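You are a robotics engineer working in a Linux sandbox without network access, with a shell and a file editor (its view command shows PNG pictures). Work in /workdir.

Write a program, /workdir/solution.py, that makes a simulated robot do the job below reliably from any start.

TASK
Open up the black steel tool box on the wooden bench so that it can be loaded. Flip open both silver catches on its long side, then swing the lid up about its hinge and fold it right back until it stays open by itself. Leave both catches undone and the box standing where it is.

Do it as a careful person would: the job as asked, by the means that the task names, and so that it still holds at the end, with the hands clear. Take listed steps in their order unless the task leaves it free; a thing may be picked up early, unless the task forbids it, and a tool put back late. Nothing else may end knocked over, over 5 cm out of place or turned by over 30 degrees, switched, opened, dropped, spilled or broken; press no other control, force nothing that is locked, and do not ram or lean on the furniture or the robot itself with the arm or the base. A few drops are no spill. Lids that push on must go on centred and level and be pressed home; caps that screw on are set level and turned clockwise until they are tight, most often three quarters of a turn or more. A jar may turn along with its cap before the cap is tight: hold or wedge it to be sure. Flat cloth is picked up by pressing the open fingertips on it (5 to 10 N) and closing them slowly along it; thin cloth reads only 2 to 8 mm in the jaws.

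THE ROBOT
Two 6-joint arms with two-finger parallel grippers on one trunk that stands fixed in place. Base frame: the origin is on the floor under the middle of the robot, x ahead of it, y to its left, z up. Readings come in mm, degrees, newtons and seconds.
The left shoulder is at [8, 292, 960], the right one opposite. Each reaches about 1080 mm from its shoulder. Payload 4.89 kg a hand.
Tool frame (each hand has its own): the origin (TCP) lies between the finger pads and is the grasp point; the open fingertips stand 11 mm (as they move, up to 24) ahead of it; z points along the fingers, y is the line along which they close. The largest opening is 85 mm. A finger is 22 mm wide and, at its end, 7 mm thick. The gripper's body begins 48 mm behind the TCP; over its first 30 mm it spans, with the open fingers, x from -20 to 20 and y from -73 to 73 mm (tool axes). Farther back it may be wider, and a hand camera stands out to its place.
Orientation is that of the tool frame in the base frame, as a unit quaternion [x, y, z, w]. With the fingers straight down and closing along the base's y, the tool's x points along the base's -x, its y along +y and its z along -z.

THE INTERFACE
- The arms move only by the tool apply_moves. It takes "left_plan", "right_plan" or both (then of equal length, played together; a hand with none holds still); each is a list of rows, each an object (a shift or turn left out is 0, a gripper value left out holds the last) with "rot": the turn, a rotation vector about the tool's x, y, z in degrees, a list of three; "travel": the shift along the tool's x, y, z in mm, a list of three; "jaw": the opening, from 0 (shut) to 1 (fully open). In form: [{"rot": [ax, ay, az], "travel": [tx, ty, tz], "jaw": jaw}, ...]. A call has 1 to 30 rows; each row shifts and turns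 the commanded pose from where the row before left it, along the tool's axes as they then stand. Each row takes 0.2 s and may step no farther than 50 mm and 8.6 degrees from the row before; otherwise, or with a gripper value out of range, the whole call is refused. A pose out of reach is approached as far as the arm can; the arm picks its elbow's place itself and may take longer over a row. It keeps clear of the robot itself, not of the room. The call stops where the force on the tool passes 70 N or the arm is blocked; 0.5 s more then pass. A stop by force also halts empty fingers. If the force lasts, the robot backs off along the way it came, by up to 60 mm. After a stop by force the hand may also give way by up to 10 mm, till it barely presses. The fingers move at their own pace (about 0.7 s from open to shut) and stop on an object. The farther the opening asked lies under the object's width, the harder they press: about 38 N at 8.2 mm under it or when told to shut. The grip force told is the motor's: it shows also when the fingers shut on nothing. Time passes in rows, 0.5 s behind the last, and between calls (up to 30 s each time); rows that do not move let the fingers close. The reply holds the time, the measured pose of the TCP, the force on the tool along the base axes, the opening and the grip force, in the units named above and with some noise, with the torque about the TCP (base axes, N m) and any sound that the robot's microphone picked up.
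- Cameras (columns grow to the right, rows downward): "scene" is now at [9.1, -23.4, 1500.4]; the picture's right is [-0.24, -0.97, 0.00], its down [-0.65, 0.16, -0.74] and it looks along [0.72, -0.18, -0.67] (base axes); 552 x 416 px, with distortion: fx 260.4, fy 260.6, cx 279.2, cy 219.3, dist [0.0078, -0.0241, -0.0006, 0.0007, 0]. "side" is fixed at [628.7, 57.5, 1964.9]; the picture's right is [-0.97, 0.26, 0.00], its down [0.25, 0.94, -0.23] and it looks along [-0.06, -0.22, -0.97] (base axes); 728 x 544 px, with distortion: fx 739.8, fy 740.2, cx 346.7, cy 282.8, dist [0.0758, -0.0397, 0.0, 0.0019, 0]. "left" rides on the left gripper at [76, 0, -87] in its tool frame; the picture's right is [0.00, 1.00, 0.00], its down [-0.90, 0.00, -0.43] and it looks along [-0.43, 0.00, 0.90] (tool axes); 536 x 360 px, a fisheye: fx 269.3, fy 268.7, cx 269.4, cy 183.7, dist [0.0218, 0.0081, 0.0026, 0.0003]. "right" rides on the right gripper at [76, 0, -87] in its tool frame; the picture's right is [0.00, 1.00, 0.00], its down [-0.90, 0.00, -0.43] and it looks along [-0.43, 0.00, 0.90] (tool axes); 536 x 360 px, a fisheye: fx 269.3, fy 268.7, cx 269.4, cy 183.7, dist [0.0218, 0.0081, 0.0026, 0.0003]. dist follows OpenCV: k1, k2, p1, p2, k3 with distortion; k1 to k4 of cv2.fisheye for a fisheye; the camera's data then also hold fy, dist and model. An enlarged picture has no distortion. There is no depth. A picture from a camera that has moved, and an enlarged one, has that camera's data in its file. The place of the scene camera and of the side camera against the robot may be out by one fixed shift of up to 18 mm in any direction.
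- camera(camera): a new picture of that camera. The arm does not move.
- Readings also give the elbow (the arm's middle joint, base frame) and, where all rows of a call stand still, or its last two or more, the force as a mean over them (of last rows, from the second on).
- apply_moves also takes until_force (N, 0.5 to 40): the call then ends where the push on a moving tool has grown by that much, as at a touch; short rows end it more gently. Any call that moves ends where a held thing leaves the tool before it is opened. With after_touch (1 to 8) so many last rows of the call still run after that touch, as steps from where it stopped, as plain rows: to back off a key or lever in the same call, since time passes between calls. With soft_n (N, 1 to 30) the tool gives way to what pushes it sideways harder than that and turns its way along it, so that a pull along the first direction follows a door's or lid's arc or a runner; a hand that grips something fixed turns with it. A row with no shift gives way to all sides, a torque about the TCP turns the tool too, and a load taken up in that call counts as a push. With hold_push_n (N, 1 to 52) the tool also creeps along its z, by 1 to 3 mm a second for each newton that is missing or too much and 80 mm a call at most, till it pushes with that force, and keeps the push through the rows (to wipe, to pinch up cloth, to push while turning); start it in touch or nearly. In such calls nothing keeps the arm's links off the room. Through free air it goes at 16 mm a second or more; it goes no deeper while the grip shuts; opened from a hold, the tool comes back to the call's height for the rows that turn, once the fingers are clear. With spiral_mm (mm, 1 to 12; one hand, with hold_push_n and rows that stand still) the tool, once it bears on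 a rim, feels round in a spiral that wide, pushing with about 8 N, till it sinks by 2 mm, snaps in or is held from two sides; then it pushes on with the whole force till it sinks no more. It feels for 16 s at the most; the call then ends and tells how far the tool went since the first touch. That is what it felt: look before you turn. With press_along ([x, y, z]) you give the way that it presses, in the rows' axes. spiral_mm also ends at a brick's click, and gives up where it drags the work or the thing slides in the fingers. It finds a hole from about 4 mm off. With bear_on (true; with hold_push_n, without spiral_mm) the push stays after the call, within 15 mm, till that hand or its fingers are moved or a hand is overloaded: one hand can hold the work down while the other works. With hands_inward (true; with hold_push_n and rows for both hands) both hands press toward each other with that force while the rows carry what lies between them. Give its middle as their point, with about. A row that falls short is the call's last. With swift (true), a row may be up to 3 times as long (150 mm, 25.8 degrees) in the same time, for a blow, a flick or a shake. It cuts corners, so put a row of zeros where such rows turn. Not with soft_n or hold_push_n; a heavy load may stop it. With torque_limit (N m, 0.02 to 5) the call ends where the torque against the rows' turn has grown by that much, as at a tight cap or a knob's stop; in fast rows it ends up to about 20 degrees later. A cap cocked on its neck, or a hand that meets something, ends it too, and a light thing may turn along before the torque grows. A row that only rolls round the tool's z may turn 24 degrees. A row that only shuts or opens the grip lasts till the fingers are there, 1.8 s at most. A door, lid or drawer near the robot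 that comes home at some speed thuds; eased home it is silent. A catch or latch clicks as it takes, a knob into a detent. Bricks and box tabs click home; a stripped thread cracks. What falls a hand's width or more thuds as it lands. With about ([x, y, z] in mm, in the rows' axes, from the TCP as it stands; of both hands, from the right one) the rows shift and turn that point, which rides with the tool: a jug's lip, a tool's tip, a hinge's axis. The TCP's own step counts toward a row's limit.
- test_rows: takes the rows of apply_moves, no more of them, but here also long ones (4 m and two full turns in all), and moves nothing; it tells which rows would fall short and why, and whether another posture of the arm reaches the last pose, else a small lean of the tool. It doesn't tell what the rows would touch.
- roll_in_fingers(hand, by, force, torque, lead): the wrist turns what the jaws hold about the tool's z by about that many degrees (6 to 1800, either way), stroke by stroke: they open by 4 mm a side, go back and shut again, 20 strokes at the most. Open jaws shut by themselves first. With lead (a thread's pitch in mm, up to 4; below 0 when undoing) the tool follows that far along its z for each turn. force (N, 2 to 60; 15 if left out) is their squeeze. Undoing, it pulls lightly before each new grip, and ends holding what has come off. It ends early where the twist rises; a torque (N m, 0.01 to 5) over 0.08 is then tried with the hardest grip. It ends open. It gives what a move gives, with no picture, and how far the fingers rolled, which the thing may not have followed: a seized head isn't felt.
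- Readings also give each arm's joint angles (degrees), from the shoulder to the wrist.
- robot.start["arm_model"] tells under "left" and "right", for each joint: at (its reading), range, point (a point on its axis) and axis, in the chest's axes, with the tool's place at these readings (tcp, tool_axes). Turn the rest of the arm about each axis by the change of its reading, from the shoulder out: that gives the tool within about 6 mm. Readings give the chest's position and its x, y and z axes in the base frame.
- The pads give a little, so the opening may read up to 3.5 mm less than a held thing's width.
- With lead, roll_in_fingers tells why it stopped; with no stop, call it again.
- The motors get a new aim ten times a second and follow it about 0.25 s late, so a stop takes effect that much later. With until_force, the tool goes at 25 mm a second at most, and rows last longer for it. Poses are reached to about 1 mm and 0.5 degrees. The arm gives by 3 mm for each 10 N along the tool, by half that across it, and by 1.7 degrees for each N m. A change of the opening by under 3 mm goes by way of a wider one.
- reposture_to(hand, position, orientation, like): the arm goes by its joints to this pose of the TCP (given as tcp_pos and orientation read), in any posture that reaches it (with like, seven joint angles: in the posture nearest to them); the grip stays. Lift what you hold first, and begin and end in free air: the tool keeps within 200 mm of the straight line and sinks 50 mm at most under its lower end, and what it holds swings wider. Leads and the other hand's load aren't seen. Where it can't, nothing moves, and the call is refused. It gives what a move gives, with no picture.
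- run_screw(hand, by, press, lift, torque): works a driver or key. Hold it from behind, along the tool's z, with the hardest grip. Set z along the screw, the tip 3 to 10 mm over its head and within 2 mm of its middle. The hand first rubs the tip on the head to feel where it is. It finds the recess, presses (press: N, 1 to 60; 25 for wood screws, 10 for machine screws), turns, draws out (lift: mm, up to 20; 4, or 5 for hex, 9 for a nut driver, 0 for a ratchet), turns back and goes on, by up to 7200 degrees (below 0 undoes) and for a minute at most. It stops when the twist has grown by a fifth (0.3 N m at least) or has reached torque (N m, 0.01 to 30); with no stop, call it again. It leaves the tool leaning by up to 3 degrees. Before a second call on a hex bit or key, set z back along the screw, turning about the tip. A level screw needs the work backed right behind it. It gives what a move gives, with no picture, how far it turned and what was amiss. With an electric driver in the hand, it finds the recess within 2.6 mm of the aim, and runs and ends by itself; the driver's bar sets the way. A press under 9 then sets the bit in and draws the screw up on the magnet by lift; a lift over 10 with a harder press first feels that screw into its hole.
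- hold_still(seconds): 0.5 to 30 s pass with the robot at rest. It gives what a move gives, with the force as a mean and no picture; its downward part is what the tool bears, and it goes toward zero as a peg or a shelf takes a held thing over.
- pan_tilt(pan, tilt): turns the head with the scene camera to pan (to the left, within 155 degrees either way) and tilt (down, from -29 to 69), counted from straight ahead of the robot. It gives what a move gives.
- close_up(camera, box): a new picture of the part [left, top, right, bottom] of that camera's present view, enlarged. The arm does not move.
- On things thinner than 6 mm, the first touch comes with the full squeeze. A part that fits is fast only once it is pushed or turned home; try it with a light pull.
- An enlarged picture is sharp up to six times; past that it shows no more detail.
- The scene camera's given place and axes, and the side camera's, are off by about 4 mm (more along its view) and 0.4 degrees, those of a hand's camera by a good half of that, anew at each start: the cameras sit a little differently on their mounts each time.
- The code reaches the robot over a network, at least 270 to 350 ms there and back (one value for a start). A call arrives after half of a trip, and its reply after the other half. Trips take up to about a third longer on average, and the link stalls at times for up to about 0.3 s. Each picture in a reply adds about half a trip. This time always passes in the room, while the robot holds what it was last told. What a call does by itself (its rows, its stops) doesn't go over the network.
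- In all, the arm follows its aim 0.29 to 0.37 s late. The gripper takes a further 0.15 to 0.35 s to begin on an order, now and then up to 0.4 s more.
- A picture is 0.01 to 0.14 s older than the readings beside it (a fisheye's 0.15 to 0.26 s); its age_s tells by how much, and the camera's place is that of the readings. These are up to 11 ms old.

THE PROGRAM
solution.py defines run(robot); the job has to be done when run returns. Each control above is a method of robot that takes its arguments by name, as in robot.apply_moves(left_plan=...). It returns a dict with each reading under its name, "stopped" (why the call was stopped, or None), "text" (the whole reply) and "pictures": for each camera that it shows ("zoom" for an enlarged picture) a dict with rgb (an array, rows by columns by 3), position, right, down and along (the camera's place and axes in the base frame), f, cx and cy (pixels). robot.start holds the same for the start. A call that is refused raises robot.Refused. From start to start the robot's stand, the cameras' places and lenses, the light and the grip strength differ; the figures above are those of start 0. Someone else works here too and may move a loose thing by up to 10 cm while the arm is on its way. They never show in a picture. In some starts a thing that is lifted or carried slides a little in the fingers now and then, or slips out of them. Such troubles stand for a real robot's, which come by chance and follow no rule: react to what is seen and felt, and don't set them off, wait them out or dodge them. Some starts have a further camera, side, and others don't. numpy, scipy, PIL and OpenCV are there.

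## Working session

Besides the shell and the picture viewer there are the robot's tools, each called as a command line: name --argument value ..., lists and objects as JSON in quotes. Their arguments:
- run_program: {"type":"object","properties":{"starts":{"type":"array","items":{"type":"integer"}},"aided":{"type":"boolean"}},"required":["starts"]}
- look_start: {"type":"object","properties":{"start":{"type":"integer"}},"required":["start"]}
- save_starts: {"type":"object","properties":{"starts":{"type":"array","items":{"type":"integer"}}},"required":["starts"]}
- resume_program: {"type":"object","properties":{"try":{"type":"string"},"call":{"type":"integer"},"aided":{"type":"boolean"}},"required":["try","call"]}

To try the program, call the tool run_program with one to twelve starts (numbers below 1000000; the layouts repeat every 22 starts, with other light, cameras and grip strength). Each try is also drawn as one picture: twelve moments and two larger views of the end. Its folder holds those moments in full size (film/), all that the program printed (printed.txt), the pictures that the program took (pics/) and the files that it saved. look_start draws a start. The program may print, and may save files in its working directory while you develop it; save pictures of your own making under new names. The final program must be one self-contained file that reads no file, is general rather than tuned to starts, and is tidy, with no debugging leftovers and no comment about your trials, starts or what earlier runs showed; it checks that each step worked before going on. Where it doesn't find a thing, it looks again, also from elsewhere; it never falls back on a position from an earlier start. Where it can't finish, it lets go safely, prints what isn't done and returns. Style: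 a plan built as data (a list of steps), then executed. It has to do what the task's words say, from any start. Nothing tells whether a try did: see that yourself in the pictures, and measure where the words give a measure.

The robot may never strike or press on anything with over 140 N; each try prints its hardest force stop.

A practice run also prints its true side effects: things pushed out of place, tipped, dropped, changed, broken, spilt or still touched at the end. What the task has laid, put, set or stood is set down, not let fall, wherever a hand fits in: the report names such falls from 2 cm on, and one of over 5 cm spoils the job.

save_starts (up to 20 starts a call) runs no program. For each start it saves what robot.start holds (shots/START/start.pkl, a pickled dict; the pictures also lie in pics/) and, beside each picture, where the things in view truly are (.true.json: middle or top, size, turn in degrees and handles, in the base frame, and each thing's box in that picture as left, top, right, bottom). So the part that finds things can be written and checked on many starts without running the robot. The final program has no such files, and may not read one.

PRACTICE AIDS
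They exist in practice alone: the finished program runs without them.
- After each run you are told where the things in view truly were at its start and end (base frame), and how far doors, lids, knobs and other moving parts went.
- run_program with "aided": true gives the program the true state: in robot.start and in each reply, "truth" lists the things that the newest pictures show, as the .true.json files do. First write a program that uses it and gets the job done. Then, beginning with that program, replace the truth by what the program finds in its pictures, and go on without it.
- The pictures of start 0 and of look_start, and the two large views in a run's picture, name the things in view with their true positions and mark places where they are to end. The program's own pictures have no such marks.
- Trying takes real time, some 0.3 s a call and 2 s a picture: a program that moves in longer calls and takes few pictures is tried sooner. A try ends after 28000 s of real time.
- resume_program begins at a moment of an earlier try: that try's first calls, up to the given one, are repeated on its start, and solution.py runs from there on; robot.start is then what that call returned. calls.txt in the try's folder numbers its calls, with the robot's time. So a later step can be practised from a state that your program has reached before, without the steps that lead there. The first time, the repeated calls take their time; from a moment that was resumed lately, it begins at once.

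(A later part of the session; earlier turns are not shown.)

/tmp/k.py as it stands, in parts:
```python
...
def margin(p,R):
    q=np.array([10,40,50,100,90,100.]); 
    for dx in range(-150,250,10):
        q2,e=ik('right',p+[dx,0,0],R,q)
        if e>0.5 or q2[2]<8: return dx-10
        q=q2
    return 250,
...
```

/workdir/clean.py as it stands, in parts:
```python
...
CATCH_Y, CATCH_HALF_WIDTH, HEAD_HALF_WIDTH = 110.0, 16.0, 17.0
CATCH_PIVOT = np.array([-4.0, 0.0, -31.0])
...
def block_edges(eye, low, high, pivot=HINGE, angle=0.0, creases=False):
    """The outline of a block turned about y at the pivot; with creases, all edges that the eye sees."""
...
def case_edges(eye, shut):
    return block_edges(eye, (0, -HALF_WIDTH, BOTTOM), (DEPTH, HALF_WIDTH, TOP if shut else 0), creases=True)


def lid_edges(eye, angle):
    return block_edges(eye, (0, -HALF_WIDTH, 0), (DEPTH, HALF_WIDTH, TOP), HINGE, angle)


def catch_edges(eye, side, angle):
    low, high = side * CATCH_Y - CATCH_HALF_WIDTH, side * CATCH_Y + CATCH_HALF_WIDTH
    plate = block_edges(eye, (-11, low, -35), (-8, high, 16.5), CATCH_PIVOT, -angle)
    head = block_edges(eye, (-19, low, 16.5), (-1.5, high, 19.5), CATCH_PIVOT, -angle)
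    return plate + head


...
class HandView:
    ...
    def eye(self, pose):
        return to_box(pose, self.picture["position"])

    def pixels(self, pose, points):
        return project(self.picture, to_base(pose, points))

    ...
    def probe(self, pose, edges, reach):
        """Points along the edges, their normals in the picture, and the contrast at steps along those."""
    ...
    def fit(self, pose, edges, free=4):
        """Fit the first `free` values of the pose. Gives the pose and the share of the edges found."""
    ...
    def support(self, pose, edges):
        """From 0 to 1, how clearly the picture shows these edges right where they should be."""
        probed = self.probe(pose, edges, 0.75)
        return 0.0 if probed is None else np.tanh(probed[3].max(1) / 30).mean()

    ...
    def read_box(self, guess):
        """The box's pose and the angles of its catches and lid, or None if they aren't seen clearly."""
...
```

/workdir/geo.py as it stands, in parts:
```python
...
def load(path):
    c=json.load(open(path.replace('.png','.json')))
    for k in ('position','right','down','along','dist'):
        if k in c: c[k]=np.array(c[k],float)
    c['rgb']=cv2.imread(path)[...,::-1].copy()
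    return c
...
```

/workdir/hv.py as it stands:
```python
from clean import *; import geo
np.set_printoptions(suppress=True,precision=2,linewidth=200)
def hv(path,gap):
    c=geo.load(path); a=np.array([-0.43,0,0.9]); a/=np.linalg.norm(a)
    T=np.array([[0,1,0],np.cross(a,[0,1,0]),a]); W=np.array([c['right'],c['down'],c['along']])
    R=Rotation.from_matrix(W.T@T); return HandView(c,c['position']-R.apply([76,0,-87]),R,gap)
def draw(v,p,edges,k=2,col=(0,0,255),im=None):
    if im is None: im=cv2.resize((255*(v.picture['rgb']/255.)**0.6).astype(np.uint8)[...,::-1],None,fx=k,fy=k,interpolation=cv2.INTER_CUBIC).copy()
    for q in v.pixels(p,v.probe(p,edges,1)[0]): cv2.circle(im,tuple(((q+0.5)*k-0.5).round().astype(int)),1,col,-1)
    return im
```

run_program --starts '[0,1]' --aided true

```text
start 0: the program ran to its end; ended at 383 s after 145 calls; force stops 0; side effects: none; picture: runs/018_start0/film.png
truly, at the start (base frame, mm): left tool box catch middle [640.0, 60.0, 973.0], turned to 0.2 degrees (shut 0.0, open 100.0); right tool box catch middle [640.0, -160.0, 973.0], turned to 0.2 degrees (shut 0.0, open 100.0); tool box lid middle [748.0, -50.0, 1009.0], turned to -0.0 degrees (shut 0.0, open 105.0)
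truly, at the end (base frame, mm): left tool box catch middle [618.0, 61.0, 931.0], turned to 100.0 degrees (shut 0.0, open 100.0); right tool box catch middle [617.0, -159.0, 931.0], turned to 100.0 degrees (shut 0.0, open 100.0); tool box lid middle [914.0, -50.0, 1064.0], turned to 105.0 degrees (shut 0.0, open 105.0); tool box middle [748.0, -49.0, 911.0], turned -90.0 degrees
truly, parts that move: left tool box catch turns from 0 (shut) to 100 (open) degrees: 0.2 at the start, 0 to 100 on the way, 100 at the end; right tool box catch turns from 0 (shut) to 100 (open) degrees: 0.2 at the start, 0 to 100 on the way, 100 at the end; tool box lid turns from 0 (shut) to 105 (open) degrees: -0 at the start, -0 to 105 on the way, 105 at the end; parts scale tare button slides from 0 (shut) to 2 (open) mm: -0 at the start, -0 to -0 on the way, -0 at the end; degreaser spray trigger turns from 0 (shut) to 20 (open) degrees: -0 at the start, -0 to -0 on the way, -0 at the end
  seen t 23.7 [651.2 -51.8 974.4   0.4] ({1: 0, -1: 0}, 0) None
  seen t 39.0 [651.4 -51.  974.8   0.2] ({1: 0, -1: 0}, 0) 973.1
  close [-0.1  1.7 -0.5] 0.72 0.8  x -1.8 -> 649.5  y -0.5 -> -49.8 truth [27, 0, 0]  seen t 74.7 [651.4 -50.9 974.7   0.2] ({1: 25, -1: 0}, 0) 973.1
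  close [ 0.2  1.5 -1. ] 0.85 0.79  x -2.1 -> 649.5  y -0.6 -> -49.9 truth [55, 0, 0]  seen t 111.8 [651.2 -51.3 974.4   0.4] ({1: 55, -1: 0}, 0) 973.1
  close [-0.6  2.4  0.2] 0.61 0.68  x -0.7 -> 649.9  y -0.4 -> -49.3 truth [100, 0, 0]  seen t 152.2 [651.8 -50.3 974.9   0.1] ({1: 100, -1: 0}, 0) 973.1
  close [-0.8  1.9 -1.1] 0.77 0.81  x -2.0 -> 649.0  y -0.7 -> -49.1 truth [100, 69, 0]  seen t 189.7 [651.7 -50.5 974.9   0.2] ({1: 100, -1: 75}, 0) 973.1
  close [-2.4  2.4  0.8] 0.64 0.61  x -0.4 -> 648.9  y -0.4 -> -48.5 truth [100, 99, 0]  seen t 228.7 [652.3 -50.4 974.9   0.2] ({1: 100, -1: 100}, 0) 973.1
  close [-2.5 -1.  -0.5] 0.82 0.85  x -1.8 -> 650.6  z 0.1 -> 973.2Trying to fold the lid right back: the lid didn't come up with the fingers.
  seen t 269.5 [652.1 -50.4 975.1   0.2] ({1: 100, -1: 100}, 0) 973.1
  close [-2.2 -1.  -0.5] 0.84 0.87  x -1.8 -> 650.3  z 0.1 -> 973.2Trying to fold the lid right back: injected stop.
  seen t 323.6 [652.  -50.6 974.5   0.4] ({1: 100, -1: 100}, 0) 973.1
  close [-2.  -0.5 -0.1] 0.86 0.87  x -1.8 -> 650.3  z 0.0 -> 973.1  seen t 382.4 [652.7 -51.5 970.6   0.5] ({1: 100, -1: 100}, 108) 973.1
Both catches are undone and the lid stands open.

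start 1: the program ran to its end; ended at 398 s after 145 calls; force stops 0; side effects: none; picture: runs/018_start1/film.png
truly, at the start (base frame, mm): left tool box catch middle [590.0, 160.0, 973.0], turned to 0.2 degrees (shut 0.0, open 100.0); right tool box catch middle [590.0, -60.0, 973.0], turned to 0.2 degrees (shut 0.0, open 100.0); tool box lid middle [698.0, 50.0, 1009.0], turned to -0.0 degrees (shut 0.0, open 105.0)
truly, at the end (base frame, mm): left tool box catch middle [568.0, 160.0, 931.0], turned to 100.0 degrees (shut 0.0, open 100.0); right tool box catch middle [568.0, -60.0, 931.0], turned to 99.4 degrees (shut 0.0, open 100.0); tool box lid middle [864.0, 50.0, 1064.0], turned to 105.0 degrees (shut 0.0, open 105.0); tool box middle [698.0, 50.0, 911.0], turned -90.0 degrees
truly, parts that move: left tool box catch turns from 0 (shut) to 100 (open) degrees: 0.2 at the start, 0 to 100 on the way, 100 at the end; right tool box catch turns from 0 (shut) to 100 (open) degrees: 0.2 at the start, 0 to 99.4 on the way, 99.4 at the end; tool box lid turns from 0 (shut) to 105 (open) degrees: -0 at the start, -0 to 105 on the way, 105 at the end; parts scale tare button slides from 0 (shut) to 2 (open) mm: -0 at the start, -0 to -0 on the way, -0 at the end; degreaser spray trigger turns from 0 (shut) to 20 (open) degrees: -0 at the start, -0 to -0 on the way, -0 at the end
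  seen t 24.4 [600.3  44.5 974.6   0.2] ({1: 0, -1: 0}, 0) None
  seen t 40.1 [600.   44.5 974.6   0.3] ({1: 0, -1: 0}, 0) 972.9
  close [ 0.1  1.6 -0.4] 0.84 0.84  x -0.2 -> 599.8  y 4.4 -> 50.5 truth [28, 0, 0]  seen t 77.9 [599.6  44.5 974.2   0.2] ({1: 30, -1: 0}, 0) 972.9
  close [0.6 2.  0. ] 0.81 0.73  x -0.6 -> 599.6  y 3.9 -> 50.3 truth [50, 0, 0]  seen t 116.2 [600.2  44.7 974.5   0.2] ({1: 50, -1: 0}, 0) 972.9
  close [ 0.4  1.3 -0.2] 0.77 0.74  x -1.0 -> 599.5  y 4.1 -> 50.1 truth [100, 0, 0]  seen t 158.1 [600.1  44.5 974.6   0.2] ({1: 100, -1: 0}, 0) 972.9
  close [-0.1  1.7 -1. ] 0.72 0.83  x -1.2 -> 598.8  y 4.0 -> 50.2 truth [100, 67, 0]  seen t 198.7 [600.2  44.4 974.8   0.3] ({1: 100, -1: 70}, 0) 972.9
  close [-0.5  2.2  1.5] 0.63 0.73  x -1.1 -> 598.7  y 3.8 -> 50.4 truth [100, 98, 0]  seen t 240.2 [600.8  44.2 974.5   0.4] ({1: 100, -1: 100}, 0) 972.9
  close [-2.5  7.1  3.7] 0.94 0.81  x 0.0 -> 600.8  z 0.3 -> 973.2Trying to fold the lid right back: the lid didn't come up with the fingers.
  seen t 282.2 [601.1  44.6 974.5   0.3] ({1: 100, -1: 100}, 0) 972.9
  close [-3.   6.7  3.7] 0.92 0.81  x -0.5 -> 600.6  z 0.2 -> 973.1Trying to fold the lid right back: injected stop.
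  seen t 337.3 [600.9  44.2 974.1   0.4] ({1: 100, -1: 100}, 0) 972.9
  close [-3.   7.1  4.1] 0.92 0.8  x -0.1 -> 600.8  z 0.2 -> 973.1  seen t 397.3 [601.3  43.5 970.5   0.5] ({1: 100, -1: 100}, 108) 972.9
Both catches are undone and the lid stands open.
```

```bash
cd /workdir && cp clean.py solution.py && cat t9.py && cat m.py && ls runs/017_start200 runs/017_start200/pics
```

```text
from hv import *; import glob,re,sys
rows=[]; close=[]
for d in sorted(sum((glob.glob(a) for a in sys.argv[1:]),[])):
    P=[p for p in sorted(glob.glob(d+'/pics/*.png')) if not p.split('/')[-1].startswith('000')]
    s=None
    for p,kind in zip(P,'ss'+'cs'*2+'lus'):
        v=hv(p,{'s':0,'c':60,'l':22,'u':9}[kind])
        if kind=='s':
            s=v.read_box(np.r_[v.tcp+[146,0,-272],0]); eye=v.eye(s.pose)
            rows.append((v.fit(s.pose,case_edges(eye,s.lid<10))[1],min(max(v.support(s.pose,catch_edges(eye,k,a)) for a in range(0,101,5)) for k in (1,-1)),v.support(s.pose,lid_edges(eye,s.lid))))
        elif kind!='u':
            eye=v.eye(s.pose); C=[e for k,a in s.catches.items() for e in catch_edges(eye,k,a)]
            q,sh=v.fit(s.pose,case_edges(eye,True)+C,3); close.append((sh,v.support(q,C),-np.linalg.norm(q-s.pose)))
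print('survey min share/catch/lid (need .7/.45/.45)',np.min(rows,0),len(rows)); print('close min share/support/-shift (need .55/.55/-14)',np.min(close,0),len(close))
import sys,cv2,numpy as np
# usage: m.py out ncols file[:r][:g] ...
out,n=sys.argv[1],int(sys.argv[2]); ims=[]
for f in sys.argv[3:]:
    parts=f.split(':'); im=cv2.imread(parts[0])
    if 'r' in parts[1:]: im=im[::-1,::-1]
    if 'g' in parts[1:]: im=(255*(im/255.)**0.55).astype(np.uint8)
    if '2' in parts[1:]: im=cv2.resize(im,None,fx=1.5,fy=1.5,interpolation=cv2.INTER_CUBIC)
    im=np.ascontiguousarray(im); cv2.putText(im,'/'.join(parts[0].split('/')[-3:]),(3,14),0,0.45,(0,0,255),1)
    ims.append(im)
h=max(i.shape[0] for i in ims); w=max(i.shape[1] for i in ims)
ims=[cv2.copyMakeBorder(i,0,h-i.shape[0],0,w-i.shape[1],0) for i in ims]
while len(ims)%n: ims.append(np.zeros_like(ims[0]))
cv2.imwrite(out,np.vstack([np.hstack(ims[i:i+n]) for i in range(0,len(ims),n)]))
runs/017_start200:
calls.txt
film
film.png
pics
printed.txt
solution.py

runs/017_start200/pics:
000_left.json
000_left.png
000_right.json
000_right.png
000_scene.json
000_scene.png
000_side.json
000_side.png
004_right.json
004_right.png
012_right.json
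012_right.png
016_right.json
016_right.png
032_right.json
032_right.png
036_right.json
036_right.png
052_right.json
052_right.png
056_right.json
056_right.png
068_right.json
068_right.png
075_right.json
075_right.png
```

View /workdir/runs/018_start1/film.png

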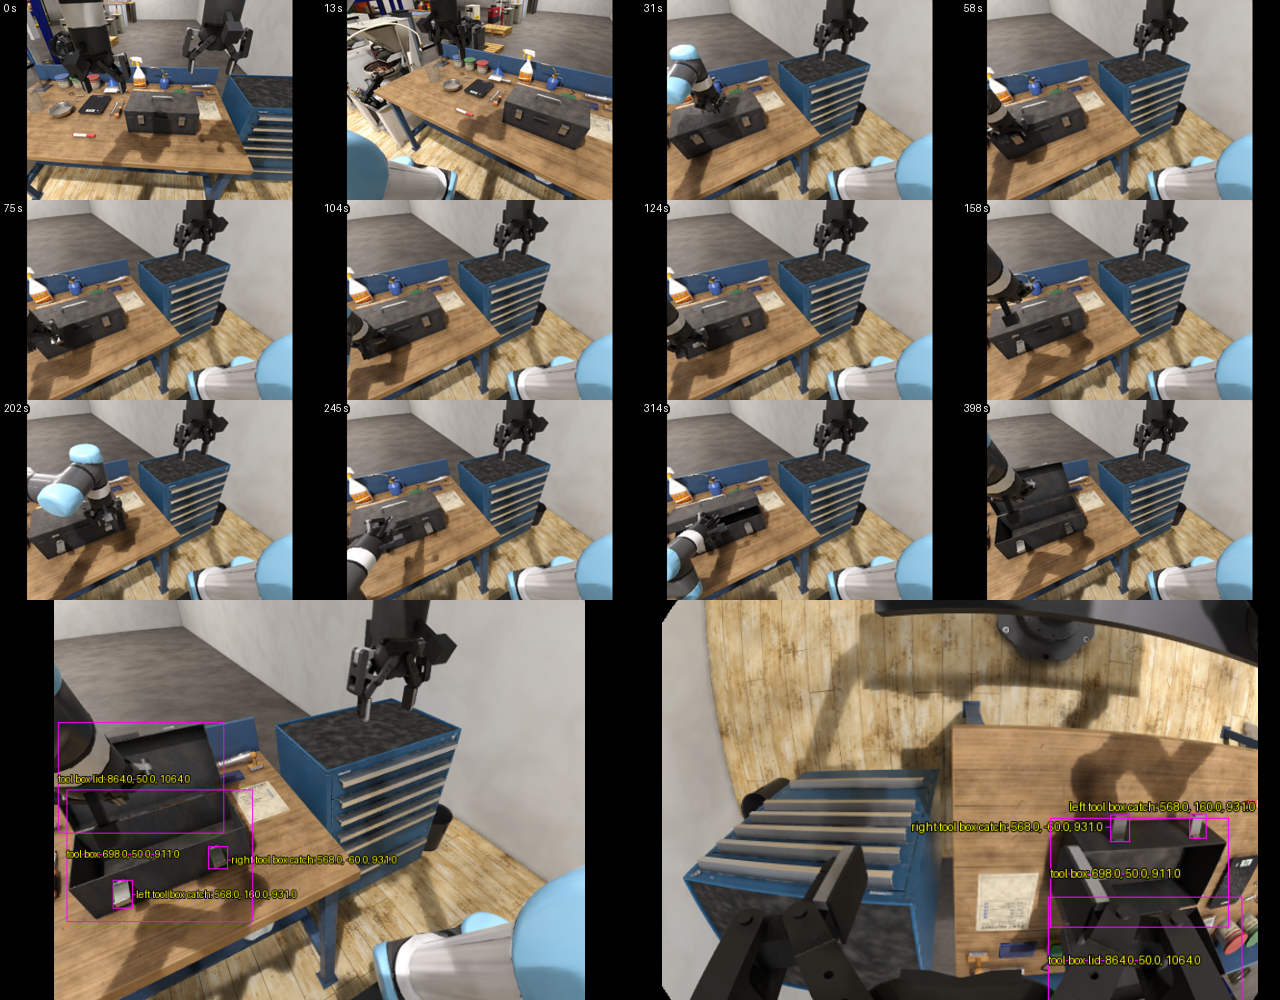

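```bash
cd /workdir && cat hv.py && cat > t10.py <<'EOF'
from hv import *; import glob,sys
R=[]
for d in sorted(sum((glob.glob(a) for a in sys.argv[1:]),[])):
    P=[p for p in sorted(glob.glob(d+'/pics/*.png')) if not p.split('/')[-1].startswith('000')]
    for n,(p,kind) in enumerate(zip(P,'ss'+'cs'*2+'lus')):
        if kind!='s': continue
        v=hv(p,0); s=v.read_box(np.r_[v.tcp+[146,0,-272],0]); eye=v.eye(s.pose)
        for k in (1,-1):
            truth=100 if n>=(3 if k==1 else 5) else 0
            A=np.arange(0,101,5); S=np.array([v.support(s.pose,catch_edges(eye,k,a)) for a in A])
            right=S[np.abs(A-truth)<=10].max(); wrong=S[np.abs(A-truth)>20].max()
            R.append((right,wrong,right-wrong,truth,k,n,int(d.split('start')[-1])))
R=np.array(R); np.set_printoptions(suppress=True,precision=2)
print(len(R)); print('lowest right'); print(R[np.argsort(R[:,0])[:8]]); print('lowest margin'); print(R[np.argsort(R[:,2])[:8]])
print('wrong pct',np.percentile(R[:,1],[0,25,50,75,100]))
EOF
python3 t10.py 'runs/017_start2*'
```

```text
from clean import *; import geo
np.set_printoptions(suppress=True,precision=2,linewidth=200)
def hv(path,gap):
    c=geo.load(path); a=np.array([-0.43,0,0.9]); a/=np.linalg.norm(a)
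    T=np.array([[0,1,0],np.cross(a,[0,1,0]),a]); W=np.array([c['right'],c['down'],c['along']])
    R=Rotation.from_matrix(W.T@T); return HandView(c,c['position']-R.apply([76,0,-87]),R,gap)
def draw(v,p,edges,k=2,col=(0,0,255),im=None):
    if im is None: im=cv2.resize((255*(v.picture['rgb']/255.)**0.6).astype(np.uint8)[...,::-1],None,fx=k,fy=k,interpolation=cv2.INTER_CUBIC).copy()
    for q in v.pixels(p,v.probe(p,edges,1)[0]): cv2.circle(im,tuple(((q+0.5)*k-0.5).round().astype(int)),1,col,-1)
    return im
120
lowest right
[[  0.55   0.28   0.27 100.    -1.     8.   202.  ]
 [  0.55   0.44   0.11 100.    -1.     5.   208.  ]
 [  0.56   0.39   0.18 100.    -1.     8.   204.  ]
 [  0.56   0.5    0.07 100.    -1.     5.   201.  ]
 [  0.57   0.44   0.12 100.    -1.     5.   202.  ]
 [  0.57   0.35   0.23 100.    -1.     8.   201.  ]
 [  0.58   0.41   0.17   0.    -1.     0.   201.  ]
 [  0.59   0.51   0.08 100.    -1.     5.   211.  ]]
lowest margin
[[  0.56   0.5    0.07 100.    -1.     5.   201.  ]
 [  0.59   0.51   0.08 100.    -1.     5.   211.  ]
 [  0.61   0.5    0.11 100.    -1.     5.   200.  ]
 [  0.55   0.44   0.11 100.    -1.     5.   208.  ]
 [  0.85   0.74   0.11 100.     1.     8.   202.  ]
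 [  0.85   0.73   0.11 100.     1.     8.   207.  ]
 [  0.87   0.75   0.11 100.     1.     8.   200.  ]
 [  0.57   0.44   0.12 100.    -1.     5.   202.  ]]
wrong pct [0.28 0.44 0.5  0.6  0.75]
```

```bash
cd /workdir && cmp clean.py solution.py && cat > t11.py <<'EOF'
from hv import *; import glob,sys
ims=[]
for n in (201,211,200,208):
    d=f'runs/017_start{n}'
    P=[p for p in sorted(glob.glob(d+'/pics/*.png')) if not p.split('/')[-1].startswith('000')]
    v=hv(P[5],0); s=v.read_box(np.r_[v.tcp+[146,0,-272],0]); eye=v.eye(s.pose)
    A=np.arange(0,101,5)
    for k in (1,-1):
        S=np.array([v.support(s.pose,catch_edges(eye,k,a)) for a in A]); print(n,k,S)
    k=6
    c=v.pixels(s.pose,np.array([[-25,-110,-20.]]))[0]
    raw=cv2.resize((255*(v.picture['rgb']/255.)**0.6).astype(np.uint8)[...,::-1],None,fx=k,fy=k,interpolation=cv2.INTER_CUBIC)
    im=draw(v,s.pose,catch_edges(eye,-1,100),k); im=draw(v,s.pose,catch_edges(eye,-1,0),k,(0,255,0),im)
    x,y=(c*k).astype(int)
    ims.append(np.vstack([i[y-170:y+170,x-150:x+150][::-1,::-1] for i in (raw,im)]))
cv2.imwrite('v/b.png',np.hstack(ims))
EOF
python3 t11.py
```

```text
201 1 [0.66 0.56 0.48 0.47 0.46 0.44 0.41 0.37 0.36 0.31 0.35 0.35 0.38 0.4  0.48 0.61 0.69 0.73 0.77 0.78 0.82]
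201 -1 [0.5  0.44 0.36 0.34 0.31 0.28 0.22 0.24 0.22 0.24 0.24 0.25 0.25 0.29 0.32 0.36 0.38 0.42 0.49 0.53 0.56]
211 1 [0.6  0.54 0.45 0.47 0.44 0.42 0.41 0.38 0.37 0.33 0.34 0.33 0.35 0.39 0.46 0.58 0.67 0.76 0.79 0.83 0.85]
211 -1 [0.51 0.46 0.38 0.36 0.33 0.28 0.24 0.24 0.22 0.23 0.24 0.24 0.25 0.3  0.34 0.36 0.37 0.41 0.51 0.56 0.59]
200 1 [0.71 0.6  0.52 0.5  0.48 0.48 0.45 0.43 0.42 0.38 0.41 0.39 0.42 0.46 0.55 0.66 0.74 0.78 0.82 0.84 0.86]
200 -1 [0.5  0.45 0.37 0.36 0.34 0.31 0.25 0.27 0.23 0.24 0.23 0.24 0.25 0.28 0.35 0.37 0.41 0.49 0.52 0.56 0.61]
208 1 [0.6  0.54 0.49 0.47 0.45 0.42 0.4  0.35 0.35 0.26 0.31 0.3  0.31 0.36 0.44 0.52 0.61 0.72 0.77 0.83 0.86]
208 -1 [0.44 0.43 0.36 0.35 0.33 0.28 0.28 0.26 0.23 0.22 0.21 0.21 0.23 0.28 0.3  0.32 0.38 0.43 0.5  0.54 0.55]
```

View /workdir/v/b.png

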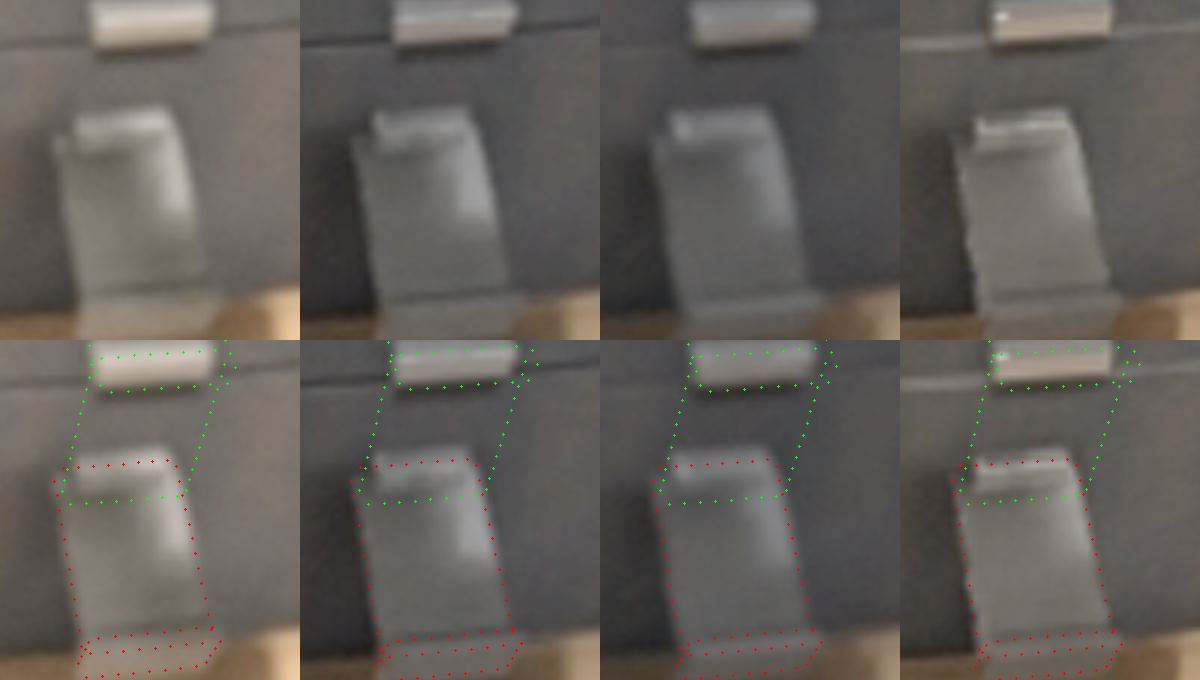

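```bash
cd /workdir && cat > t12.py <<'EOF'
from hv import *; import glob,sys,pickle,os
# cache survey views
items=[]
for d in sorted(glob.glob('runs/017_start2*')+glob.glob('runs/01[0-3]_start*')):
    P=[p for p in sorted(glob.glob(d+'/pics/*.png')) if not p.split('/')[-1].startswith('000')]
    if len(P)!=9: print('skip',d,len(P)); continue
    for n,(p,kind) in enumerate(zip(P,'ss'+'cs'*2+'lus')):
        if kind!='s': continue
        v=hv(p,0); s=v.read_box(np.r_[v.tcp+[146,0,-272],0])
        if s is None: print('none',p); continue
        items.append((p,s.pose,{k:(100 if n>=(3 if k==1 else 5) else 0) for k in (1,-1)}))
pickle.dump(items,open('v/surveys.pkl','wb')); print(len(items))
EOF
python3 t12.py; cat > t13.py <<'EOF'
from hv import *; import pickle
items=pickle.load(open('v/surveys.pkl','rb'))
A=np.arange(0,101,5)
def strengths(v,pose,edges):
    pr=v.probe(pose,edges,0.75); return np.zeros(1) if pr is None else pr[3].max(1)
def plate(eye,side,a,top=16.5):
    lo,hi=side*CATCH_Y-16,side*CATCH_Y+16
    return block_edges(eye,(-11,lo,-35),(-8,hi,top),CATCH_PIVOT,-a)
def flanks(eye,side,a):
    return [e for e in plate(eye,side,a) if abs(e[0][1]-e[1][1])<1]
scores={'mean30':lambda s:np.tanh(s/30).mean(),'mean15':lambda s:np.tanh(s/15).mean(),'mean10':lambda s:np.tanh(s/10).mean(),
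        'q25':lambda s:np.tanh(np.percentile(s,25)/15),'geo':lambda s:np.exp(np.log(np.tanh(s/30)+1e-3).mean())}
models={'all':catch_edges,'plate':plate,'flanks':flanks}
out={}
for p,pose,truth in items:
    v=hv(p,0); eye=v.eye(pose)
    for k in (1,-1):
        for mn,m in models.items():
            St=[strengths(v,pose,m(eye,k,a)) for a in A]
            for sn,f in scores.items():
                S=np.array([f(s) for s in St]); t=truth[k]
                out.setdefault((mn,sn),[]).append((S[np.abs(A-t)<=10].max(),S[np.abs(A-t)>20].max(),S[np.abs(A-t)>50].max(),abs(A[S.argmax()]-t)))
for key,R in out.items():
    R=np.array(R); print(key,'min right %.2f  min margin(>20) %.2f  min margin(>50) %.2f  min ratio(>50) %.2f  max err %d  err>5: %d'%(R[:,0].min(),(R[:,0]-R[:,1]).min(),(R[:,0]-R[:,2]).min(),(R[:,0]/R[:,2]).min(),R[:,3].max(),(R[:,3]>5).sum()))
EOF
python3 t13.py
```

```text
skip runs/010_start100 13
skip runs/010_start101 8
skip runs/010_start102 8
skip runs/011_start100 8
skip runs/011_start103 8
skip runs/011_start104 8
skip runs/011_start105 8
skip runs/011_start106 8
skip runs/011_start107 8
95
('all', 'mean30') min right 0.46  min margin(>20) 0.07  min margin(>50) 0.07  min ratio(>50) 1.13  max err 5  err>5: 0
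('all', 'mean15') min right 0.70  min margin(>20) 0.09  min margin(>50) 0.09  min ratio(>50) 1.11  max err 10  err>5: 2
('all', 'mean10') min right 0.82  min margin(>20) 0.08  min margin(>50) 0.08  min ratio(>50) 1.09  max err 10  err>5: 2
('all', 'q25') min right 0.52  min margin(>20) 0.10  min margin(>50) 0.14  min ratio(>50) 1.18  max err 10  err>5: 6
('all', 'geo') min right 0.41  min margin(>20) 0.15  min margin(>50) 0.15  min ratio(>50) 1.41  max err 10  err>5: 1
('plate', 'mean30') min right 0.51  min margin(>20) 0.13  min margin(>50) 0.20  min ratio(>50) 1.50  max err 15  err>5: 113
('plate', 'mean15') min right 0.76  min margin(>20) 0.09  min margin(>50) 0.25  min ratio(>50) 1.35  max err 15  err>5: 111
('plate', 'mean10') min right 0.87  min margin(>20) 0.07  min margin(>50) 0.19  min ratio(>50) 1.25  max err 15  err>5: 111
('plate', 'q25') min right 0.64  min margin(>20) 0.01  min margin(>50) 0.39  min ratio(>50) 1.63  max err 15  err>5: 105
('plate', 'geo') min right 0.47  min margin(>20) 0.19  min margin(>50) 0.26  min ratio(>50) 1.92  max err 15  err>5: 112
('flanks', 'mean30') min right 0.59  min margin(>20) -0.00  min margin(>50) 0.28  min ratio(>50) 1.45  max err 25  err>5: 44
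('flanks', 'mean15') min right 0.79  min margin(>20) -0.00  min margin(>50) 0.25  min ratio(>50) 1.34  max err 25  err>5: 49
('flanks', 'mean10') min right 0.83  min margin(>20) -0.00  min margin(>50) 0.22  min ratio(>50) 1.29  max err 25  err>5: 56
('flanks', 'q25') min right 0.73  min margin(>20) -0.00  min margin(>50) 0.37  min ratio(>50) 1.59  max err 25  err>5: 42
('flanks', 'geo') min right 0.49  min margin(>20) -0.00  min margin(>50) 0.26  min ratio(>50) 2.18  max err 25  err>5: 44
```

```bash
cd /workdir && cat > t14.py <<'EOF'
from hv import *; import pickle,glob
items=pickle.load(open('v/surveys.pkl','rb'))
# half-open catches from the fault tests, and the older eight-picture runs
extra=[]
for d,truths in (('runs/018_start0',[(0,0),(0,0),(27,0),(55,0),(100,0),(100,69),(100,99)]),('runs/018_start1',[(0,0),(0,0),(28,0),(50,0),(100,0),(100,67),(100,98)])):
    P=[p for p in sorted(glob.glob(d+'/pics/*.png')) if not p.split('/')[-1].startswith('000') and 'scene' not in p]
    for p,t in zip([P[0]]+P[1::2],truths):
        v=hv(p,0); s=v.read_box(np.r_[v.tcp+[146,0,-272],0]); extra.append((p,s.pose,{1:t[0],-1:t[1]}))
old=[]
for d in sorted(glob.glob('runs/01[01]_start*')):
    P=[p for p in sorted(glob.glob(d+'/pics/*.png')) if not p.split('/')[-1].startswith('000')]
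    if len(P)!=8: continue
    for p,t in zip([P[0],P[2],P[4],P[7]],[(0,0),(100,0),(100,100),(100,100)]):
        v=hv(p,0); s=v.read_box(np.r_[v.tcp+[146,0,-272],0])
        if s: old.append((p,s.pose,{1:t[0],-1:t[1]}))
        else: print('none',p)
pickle.dump((items+old,extra),open('v/surveys2.pkl','wb')); print(len(items),len(old),len(extra))
EOF
python3 t14.py; cat > t15.py <<'EOF'
from hv import *; import pickle
items,extra=pickle.load(open('v/surveys2.pkl','rb'))
A=np.arange(0,101,5)
def fl(E): return [e for e in E if abs(e[0][1]-e[1][1])<1]
sc={'all':lambda a,f:a,'avg':lambda a,f:(a+f)/2,'2:1':lambda a,f:(2*a+f)/3,'prod':lambda a,f:np.sqrt(a*f)}
for name,I in (('ends',items),('half',extra)):
    out={}
    for p,pose,truth in I:
        v=hv(p,0); eye=v.eye(pose)
        for k in (1,-1):
            E=[catch_edges(eye,k,a) for a in A]
            a=np.array([v.support(pose,e) for e in E]); f=np.array([v.support(pose,fl(e)) for e in E])
            for sn,g in sc.items():
                S=g(a,f); t=truth[k]
                out.setdefault(sn,[]).append((S[np.abs(A-t)<=10].max(),S[np.abs(A-t)>20].max(),S[np.abs(A-t)>45].max(),abs(A[S.argmax()]-t),t,A[S.argmax()]))
    for key,R in out.items():
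        R=np.array(R); print(name,key,'min right %.2f  margin(>20) %.2f  margin(>45) %.2f  max err %d  err>5: %d of %d'%(R[:,0].min(),(R[:,0]-R[:,1]).min(),(R[:,0]-R[:,2]).min(),R[:,3].max(),(R[:,3]>5).sum(),len(R)), 'shut max',R[R[:,4]==0,5].max(),'open min',R[R[:,4]>95,5].min(), [(int(r[4]),int(r[5])) for r in R if 5<r[4]<95])
EOF
python3 t15.py
```

```text
95 32 14
ends all min right 0.46  margin(>20) 0.02  margin(>45) 0.07  max err 10  err>5: 9 of 254 shut max 5.0 open min 90.0 []
ends avg min right 0.53  margin(>20) -0.03  margin(>45) 0.15  max err 25  err>5: 28 of 254 shut max 5.0 open min 75.0 []
ends 2:1 min right 0.51  margin(>20) -0.01  margin(>45) 0.12  max err 15  err>5: 15 of 254 shut max 5.0 open min 85.0 []
ends prod min right 0.53  margin(>20) -0.02  margin(>45) 0.16  max err 25  err>5: 27 of 254 shut max 5.0 open min 75.0 []
half all min right 0.69  margin(>20) 0.05  margin(>45) 0.21  max err 6  err>5: 1 of 28 shut max 0.0 open min 100.0 [(27, 25), (55, 55), (69, 75), (28, 30), (50, 50), (67, 70)]
half avg min right 0.70  margin(>20) 0.17  margin(>45) 0.28  max err 13  err>5: 2 of 28 shut max 0.0 open min 95.0 [(27, 40), (55, 55), (69, 75), (28, 30), (50, 50), (67, 70)]
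half 2:1 min right 0.70  margin(>20) 0.12  margin(>45) 0.27  max err 6  err>5: 1 of 28 shut max 0.0 open min 100.0 [(27, 30), (55, 55), (69, 75), (28, 30), (50, 50), (67, 70)]
half prod min right 0.70  margin(>20) 0.18  margin(>45) 0.29  max err 13  err>5: 2 of 28 shut max 0.0 open min 100.0 [(27, 40), (55, 55), (69, 75), (28, 30), (50, 50), (67, 70)]
```

```bash
cd /workdir && cat > t16.py <<'EOF'
from hv import *; import pickle
items,extra=pickle.load(open('v/surveys2.pkl','rb'))
A=np.arange(0,101,5)
def strengths(v,pose,edges):
    pr=v.probe(pose,edges,0.75); return np.zeros(1) if pr is None else pr[3].max(1)
sc={'mean30':lambda s:np.tanh(s/30).mean()}
for k in (20,30,45,60): sc['geo%d'%k]=lambda s,k=k:np.exp(np.log(np.tanh(s/k)+1e-3).mean())
for k in (30,45): sc['harm%d'%k]=lambda s,k=k:1/(1/(np.tanh(s/k)+0.05)).mean()
for name,I in (('ends',items),('half',extra)):
    out={}; who=[]
    for p,pose,truth in I:
        v=hv(p,0); eye=v.eye(pose)
        for k in (1,-1):
            St=[strengths(v,pose,catch_edges(eye,k,a)) for a in A]; who.append((p,k))
            for sn,g in sc.items():
                S=np.array([g(s) for s in St]); t=truth[k]
                out.setdefault(sn,[]).append((S[np.abs(A-t)<=10].max(),S[np.abs(A-t)>20].max(),S[np.abs(A-t)>45].max(),abs(A[S.argmax()]-t),t,A[S.argmax()]))
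    for key,R in out.items():
        R=np.array(R); print(name,key,'min right %.2f  margin(>20) %.2f  margin(>45) %.2f ratio %.2f max err %d  err>5: %d of %d'%(R[:,0].min(),(R[:,0]-R[:,1]).min(),(R[:,0]-R[:,2]).min(),(R[:,0]/R[:,2]).min(),R[:,3].max(),(R[:,3]>5).sum(),len(R)), 'shut max',R[R[:,4]==0,5].max(),'open min',R[R[:,4]>95,5].min(), [(int(r[4]),int(r[5])) for r in R if 5<r[4]<95])
        if key in('mean30','geo30') and name=='ends':
            print('    low',[who[i] for i in np.argsort(R[:,0])[:3]]); print('    thin',[(who[i],round((R[i,0]-R[i,1]),2)) for i in np.argsort(R[:,0]-R[:,1])[:5]])
EOF
python3 t16.py
```

```text
ends mean30 min right 0.46  margin(>20) 0.02  margin(>45) 0.07 ratio 1.13 max err 10  err>5: 9 of 254 shut max 5.0 open min 90.0 []
    low [('runs/012_start103/pics/069_left.png', -1), ('runs/011_start103/pics/061_left.png', -1), ('runs/013_start103/pics/073_left.png', -1)]
    thin [(('runs/011_start106/pics/061_right.png', 1), np.float64(0.02)), (('runs/011_start107/pics/061_right.png', 1), np.float64(0.04)), (('runs/017_start201/pics/052_right.png', -1), np.float64(0.07)), (('runs/013_start103/pics/050_left.png', -1), np.float64(0.08)), (('runs/011_start105/pics/061_left.png', 1), np.float64(0.08))]
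ends geo20 min right 0.56  margin(>20) 0.11  margin(>45) 0.18 ratio 1.31 max err 10  err>5: 10 of 254 shut max 5.0 open min 90.0 []
ends geo30 min right 0.41  margin(>20) 0.10  margin(>45) 0.15 ratio 1.41 max err 10  err>5: 9 of 254 shut max 5.0 open min 90.0 []
    low [('runs/012_start103/pics/069_left.png', -1), ('runs/011_start103/pics/061_left.png', -1), ('runs/010_start102/pics/061_left.png', -1)]
    thin [(('runs/011_start106/pics/061_right.png', 1), np.float64(0.1)), (('runs/011_start107/pics/061_right.png', 1), np.float64(0.12)), (('runs/013_start103/pics/050_left.png', -1), np.float64(0.15)), (('runs/012_start103/pics/069_left.png', -1), np.float64(0.15)), (('runs/017_start201/pics/052_right.png', -1), np.float64(0.16))]
ends geo45 min right 0.29  margin(>20) 0.07  margin(>45) 0.11 ratio 1.44 max err 10  err>5: 11 of 254 shut max 5.0 open min 90.0 []
ends geo60 min right 0.22  margin(>20) 0.04  margin(>45) 0.09 ratio 1.43 max err 15  err>5: 11 of 254 shut max 5.0 open min 85.0 []
ends harm30 min right 0.42  margin(>20) 0.15  margin(>45) 0.16 ratio 1.51 max err 15  err>5: 8 of 254 shut max 5.0 open min 85.0 []
ends harm45 min right 0.31  margin(>20) 0.11  margin(>45) 0.12 ratio 1.50 max err 15  err>5: 9 of 254 shut max 5.0 open min 85.0 []
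half mean30 min right 0.69  margin(>20) 0.05  margin(>45) 0.21 ratio 1.34 max err 6  err>5: 1 of 28 shut max 0.0 open min 100.0 [(27, 25), (55, 55), (69, 75), (28, 30), (50, 50), (67, 70)]
half geo20 min right 0.63  margin(>20) 0.06  margin(>45) 0.13 ratio 1.22 max err 17  err>5: 2 of 28 shut max 5.0 open min 100.0 [(27, 25), (55, 55), (69, 75), (28, 45), (50, 50), (67, 70)]
half geo30 min right 0.55  margin(>20) 0.07  margin(>45) 0.18 ratio 1.38 max err 6  err>5: 1 of 28 shut max 5.0 open min 100.0 [(27, 25), (55, 55), (69, 75), (28, 25), (50, 50), (67, 70)]
half geo45 min right 0.46  margin(>20) 0.07  margin(>45) 0.21 ratio 1.57 max err 6  err>5: 1 of 28 shut max 5.0 open min 100.0 [(27, 25), (55, 55), (69, 75), (28, 25), (50, 50), (67, 70)]
half geo60 min right 0.37  margin(>20) 0.07  margin(>45) 0.19 ratio 1.71 max err 6  err>5: 1 of 28 shut max 0.0 open min 100.0 [(27, 25), (55, 55), (69, 75), (28, 25), (50, 50), (67, 70)]
half harm30 min right 0.40  margin(>20) 0.03  margin(>45) 0.07 ratio 1.18 max err 18  err>5: 2 of 28 shut max 5.0 open min 100.0 [(27, 45), (55, 55), (69, 65), (28, 45), (50, 50), (67, 70)]
half harm45 min right 0.34  margin(>20) 0.04  margin(>45) 0.10 ratio 1.30 max err 18  err>5: 3 of 28 shut max 5.0 open min 100.0 [(27, 45), (55, 55), (69, 75), (28, 45), (50, 50), (67, 70)]
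```

```bash
cd /workdir && cat > t17.py <<'EOF'
from hv import *; import pickle,glob
items,extra=pickle.load(open('v/surveys2.pkl','rb'))
def strengths(v,pose,edges):
    pr=v.probe(pose,edges,0.75); return np.zeros(1) if pr is None else pr[3].max(1)
sc={'mean30':lambda s:np.tanh(s/30).mean(),'geo30':lambda s:np.exp(np.log(np.tanh(s/30)+1e-3).mean())}
A=np.arange(0,112,3); out={}
for p,pose,truth in items:
    d=p.rsplit('/',1)[0]; last=sorted(glob.glob(d+'/*.png'))[-1]==p
    v=hv(p,0); eye=v.eye(pose); St=[strengths(v,pose,lid_edges(eye,a)) for a in A]; t=105 if last else 0
    for sn,g in sc.items():
        S=np.array([g(s) for s in St]); ok=(A>=98) if last else (A<=8)
        out.setdefault((sn,t),[]).append((S[ok].max(),S[ok].max()-S[~ok].max(),A[S.argmax()]))
for k,R in out.items():
    R=np.array(R); print('lid',k,len(R),'min right %.2f min margin %.2f'%(R[:,0].min(),R[:,1].min()),'angles',np.unique(R[:,2],return_counts=True))
# close views: true pose against guesses that are off, as if the box had been moved
rng=np.random.default_rng(1); good=[]; bad=[]
for d in sorted(glob.glob('runs/017_start2*')+glob.glob('runs/01[23]_start*')):
    P=[p for p in sorted(glob.glob(d+'/pics/*.png')) if not p.split('/')[-1].startswith('000')]
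    if len(P)!=9: continue
    for p,kind in zip(P,'ss'+'cs'*2+'lus'):
        v=hv(p,{'s':0,'c':60,'l':22,'u':9}[kind])
        if kind=='s': s=v.read_box(np.r_[v.tcp+[146,0,-272],0]); continue
        if kind=='u': continue
        for n in range(9):
            off=np.zeros(4)
            if n:
                a=rng.uniform(0,6.28); off[:2]=rng.uniform(20,100)*np.array([np.cos(a),np.sin(a)])
            g=s.pose+off; eye=v.eye(g); C=[e for k,a in s.catches.items() for e in catch_edges(eye,k,a)]
            q,sh=v.fit(g,case_edges(eye,True)+C,3); st=strengths(v,q,C)
            (bad if n else good).append((sh,sc['mean30'](st),sc['geo30'](st),np.linalg.norm(q-g)))
good,bad=np.array(good),np.array(bad)
print('good min',good.min(0),'max shift',good[:,3].max(),len(good))
b=bad[(bad[:,0]>0.55)&(bad[:,3]<14)]; print('bad passing share and shift',len(b),'of',len(bad)); print(b[np.argsort(-b[:,2])][:10])
EOF
python3 t17.py
```

```text
lid ('mean30', 0) 100 min right 0.64 min margin 0.10 angles (array([0.]), array([100]))
lid ('geo30', 0) 100 min right 0.55 min margin 0.09 angles (array([0.]), array([100]))
lid ('mean30', 105) 27 min right 0.76 min margin 0.20 angles (array([108.]), array([27]))
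lid ('geo30', 105) 27 min right 0.69 min margin 0.27 angles (array([105., 108.]), array([ 2, 25]))
good min [0.66 0.74 0.56 0.88] max shift 8.967967682602513 57
bad passing share and shift 6 of 456
[[ 0.59  0.52  0.37  5.91]
 [ 0.56  0.39  0.2   7.76]
 [ 0.63  0.33  0.17 10.19]
 [ 0.6   0.31  0.15 12.19]
 [ 0.56  0.27  0.14  8.55]
 [ 0.61  0.    0.   10.02]]
```

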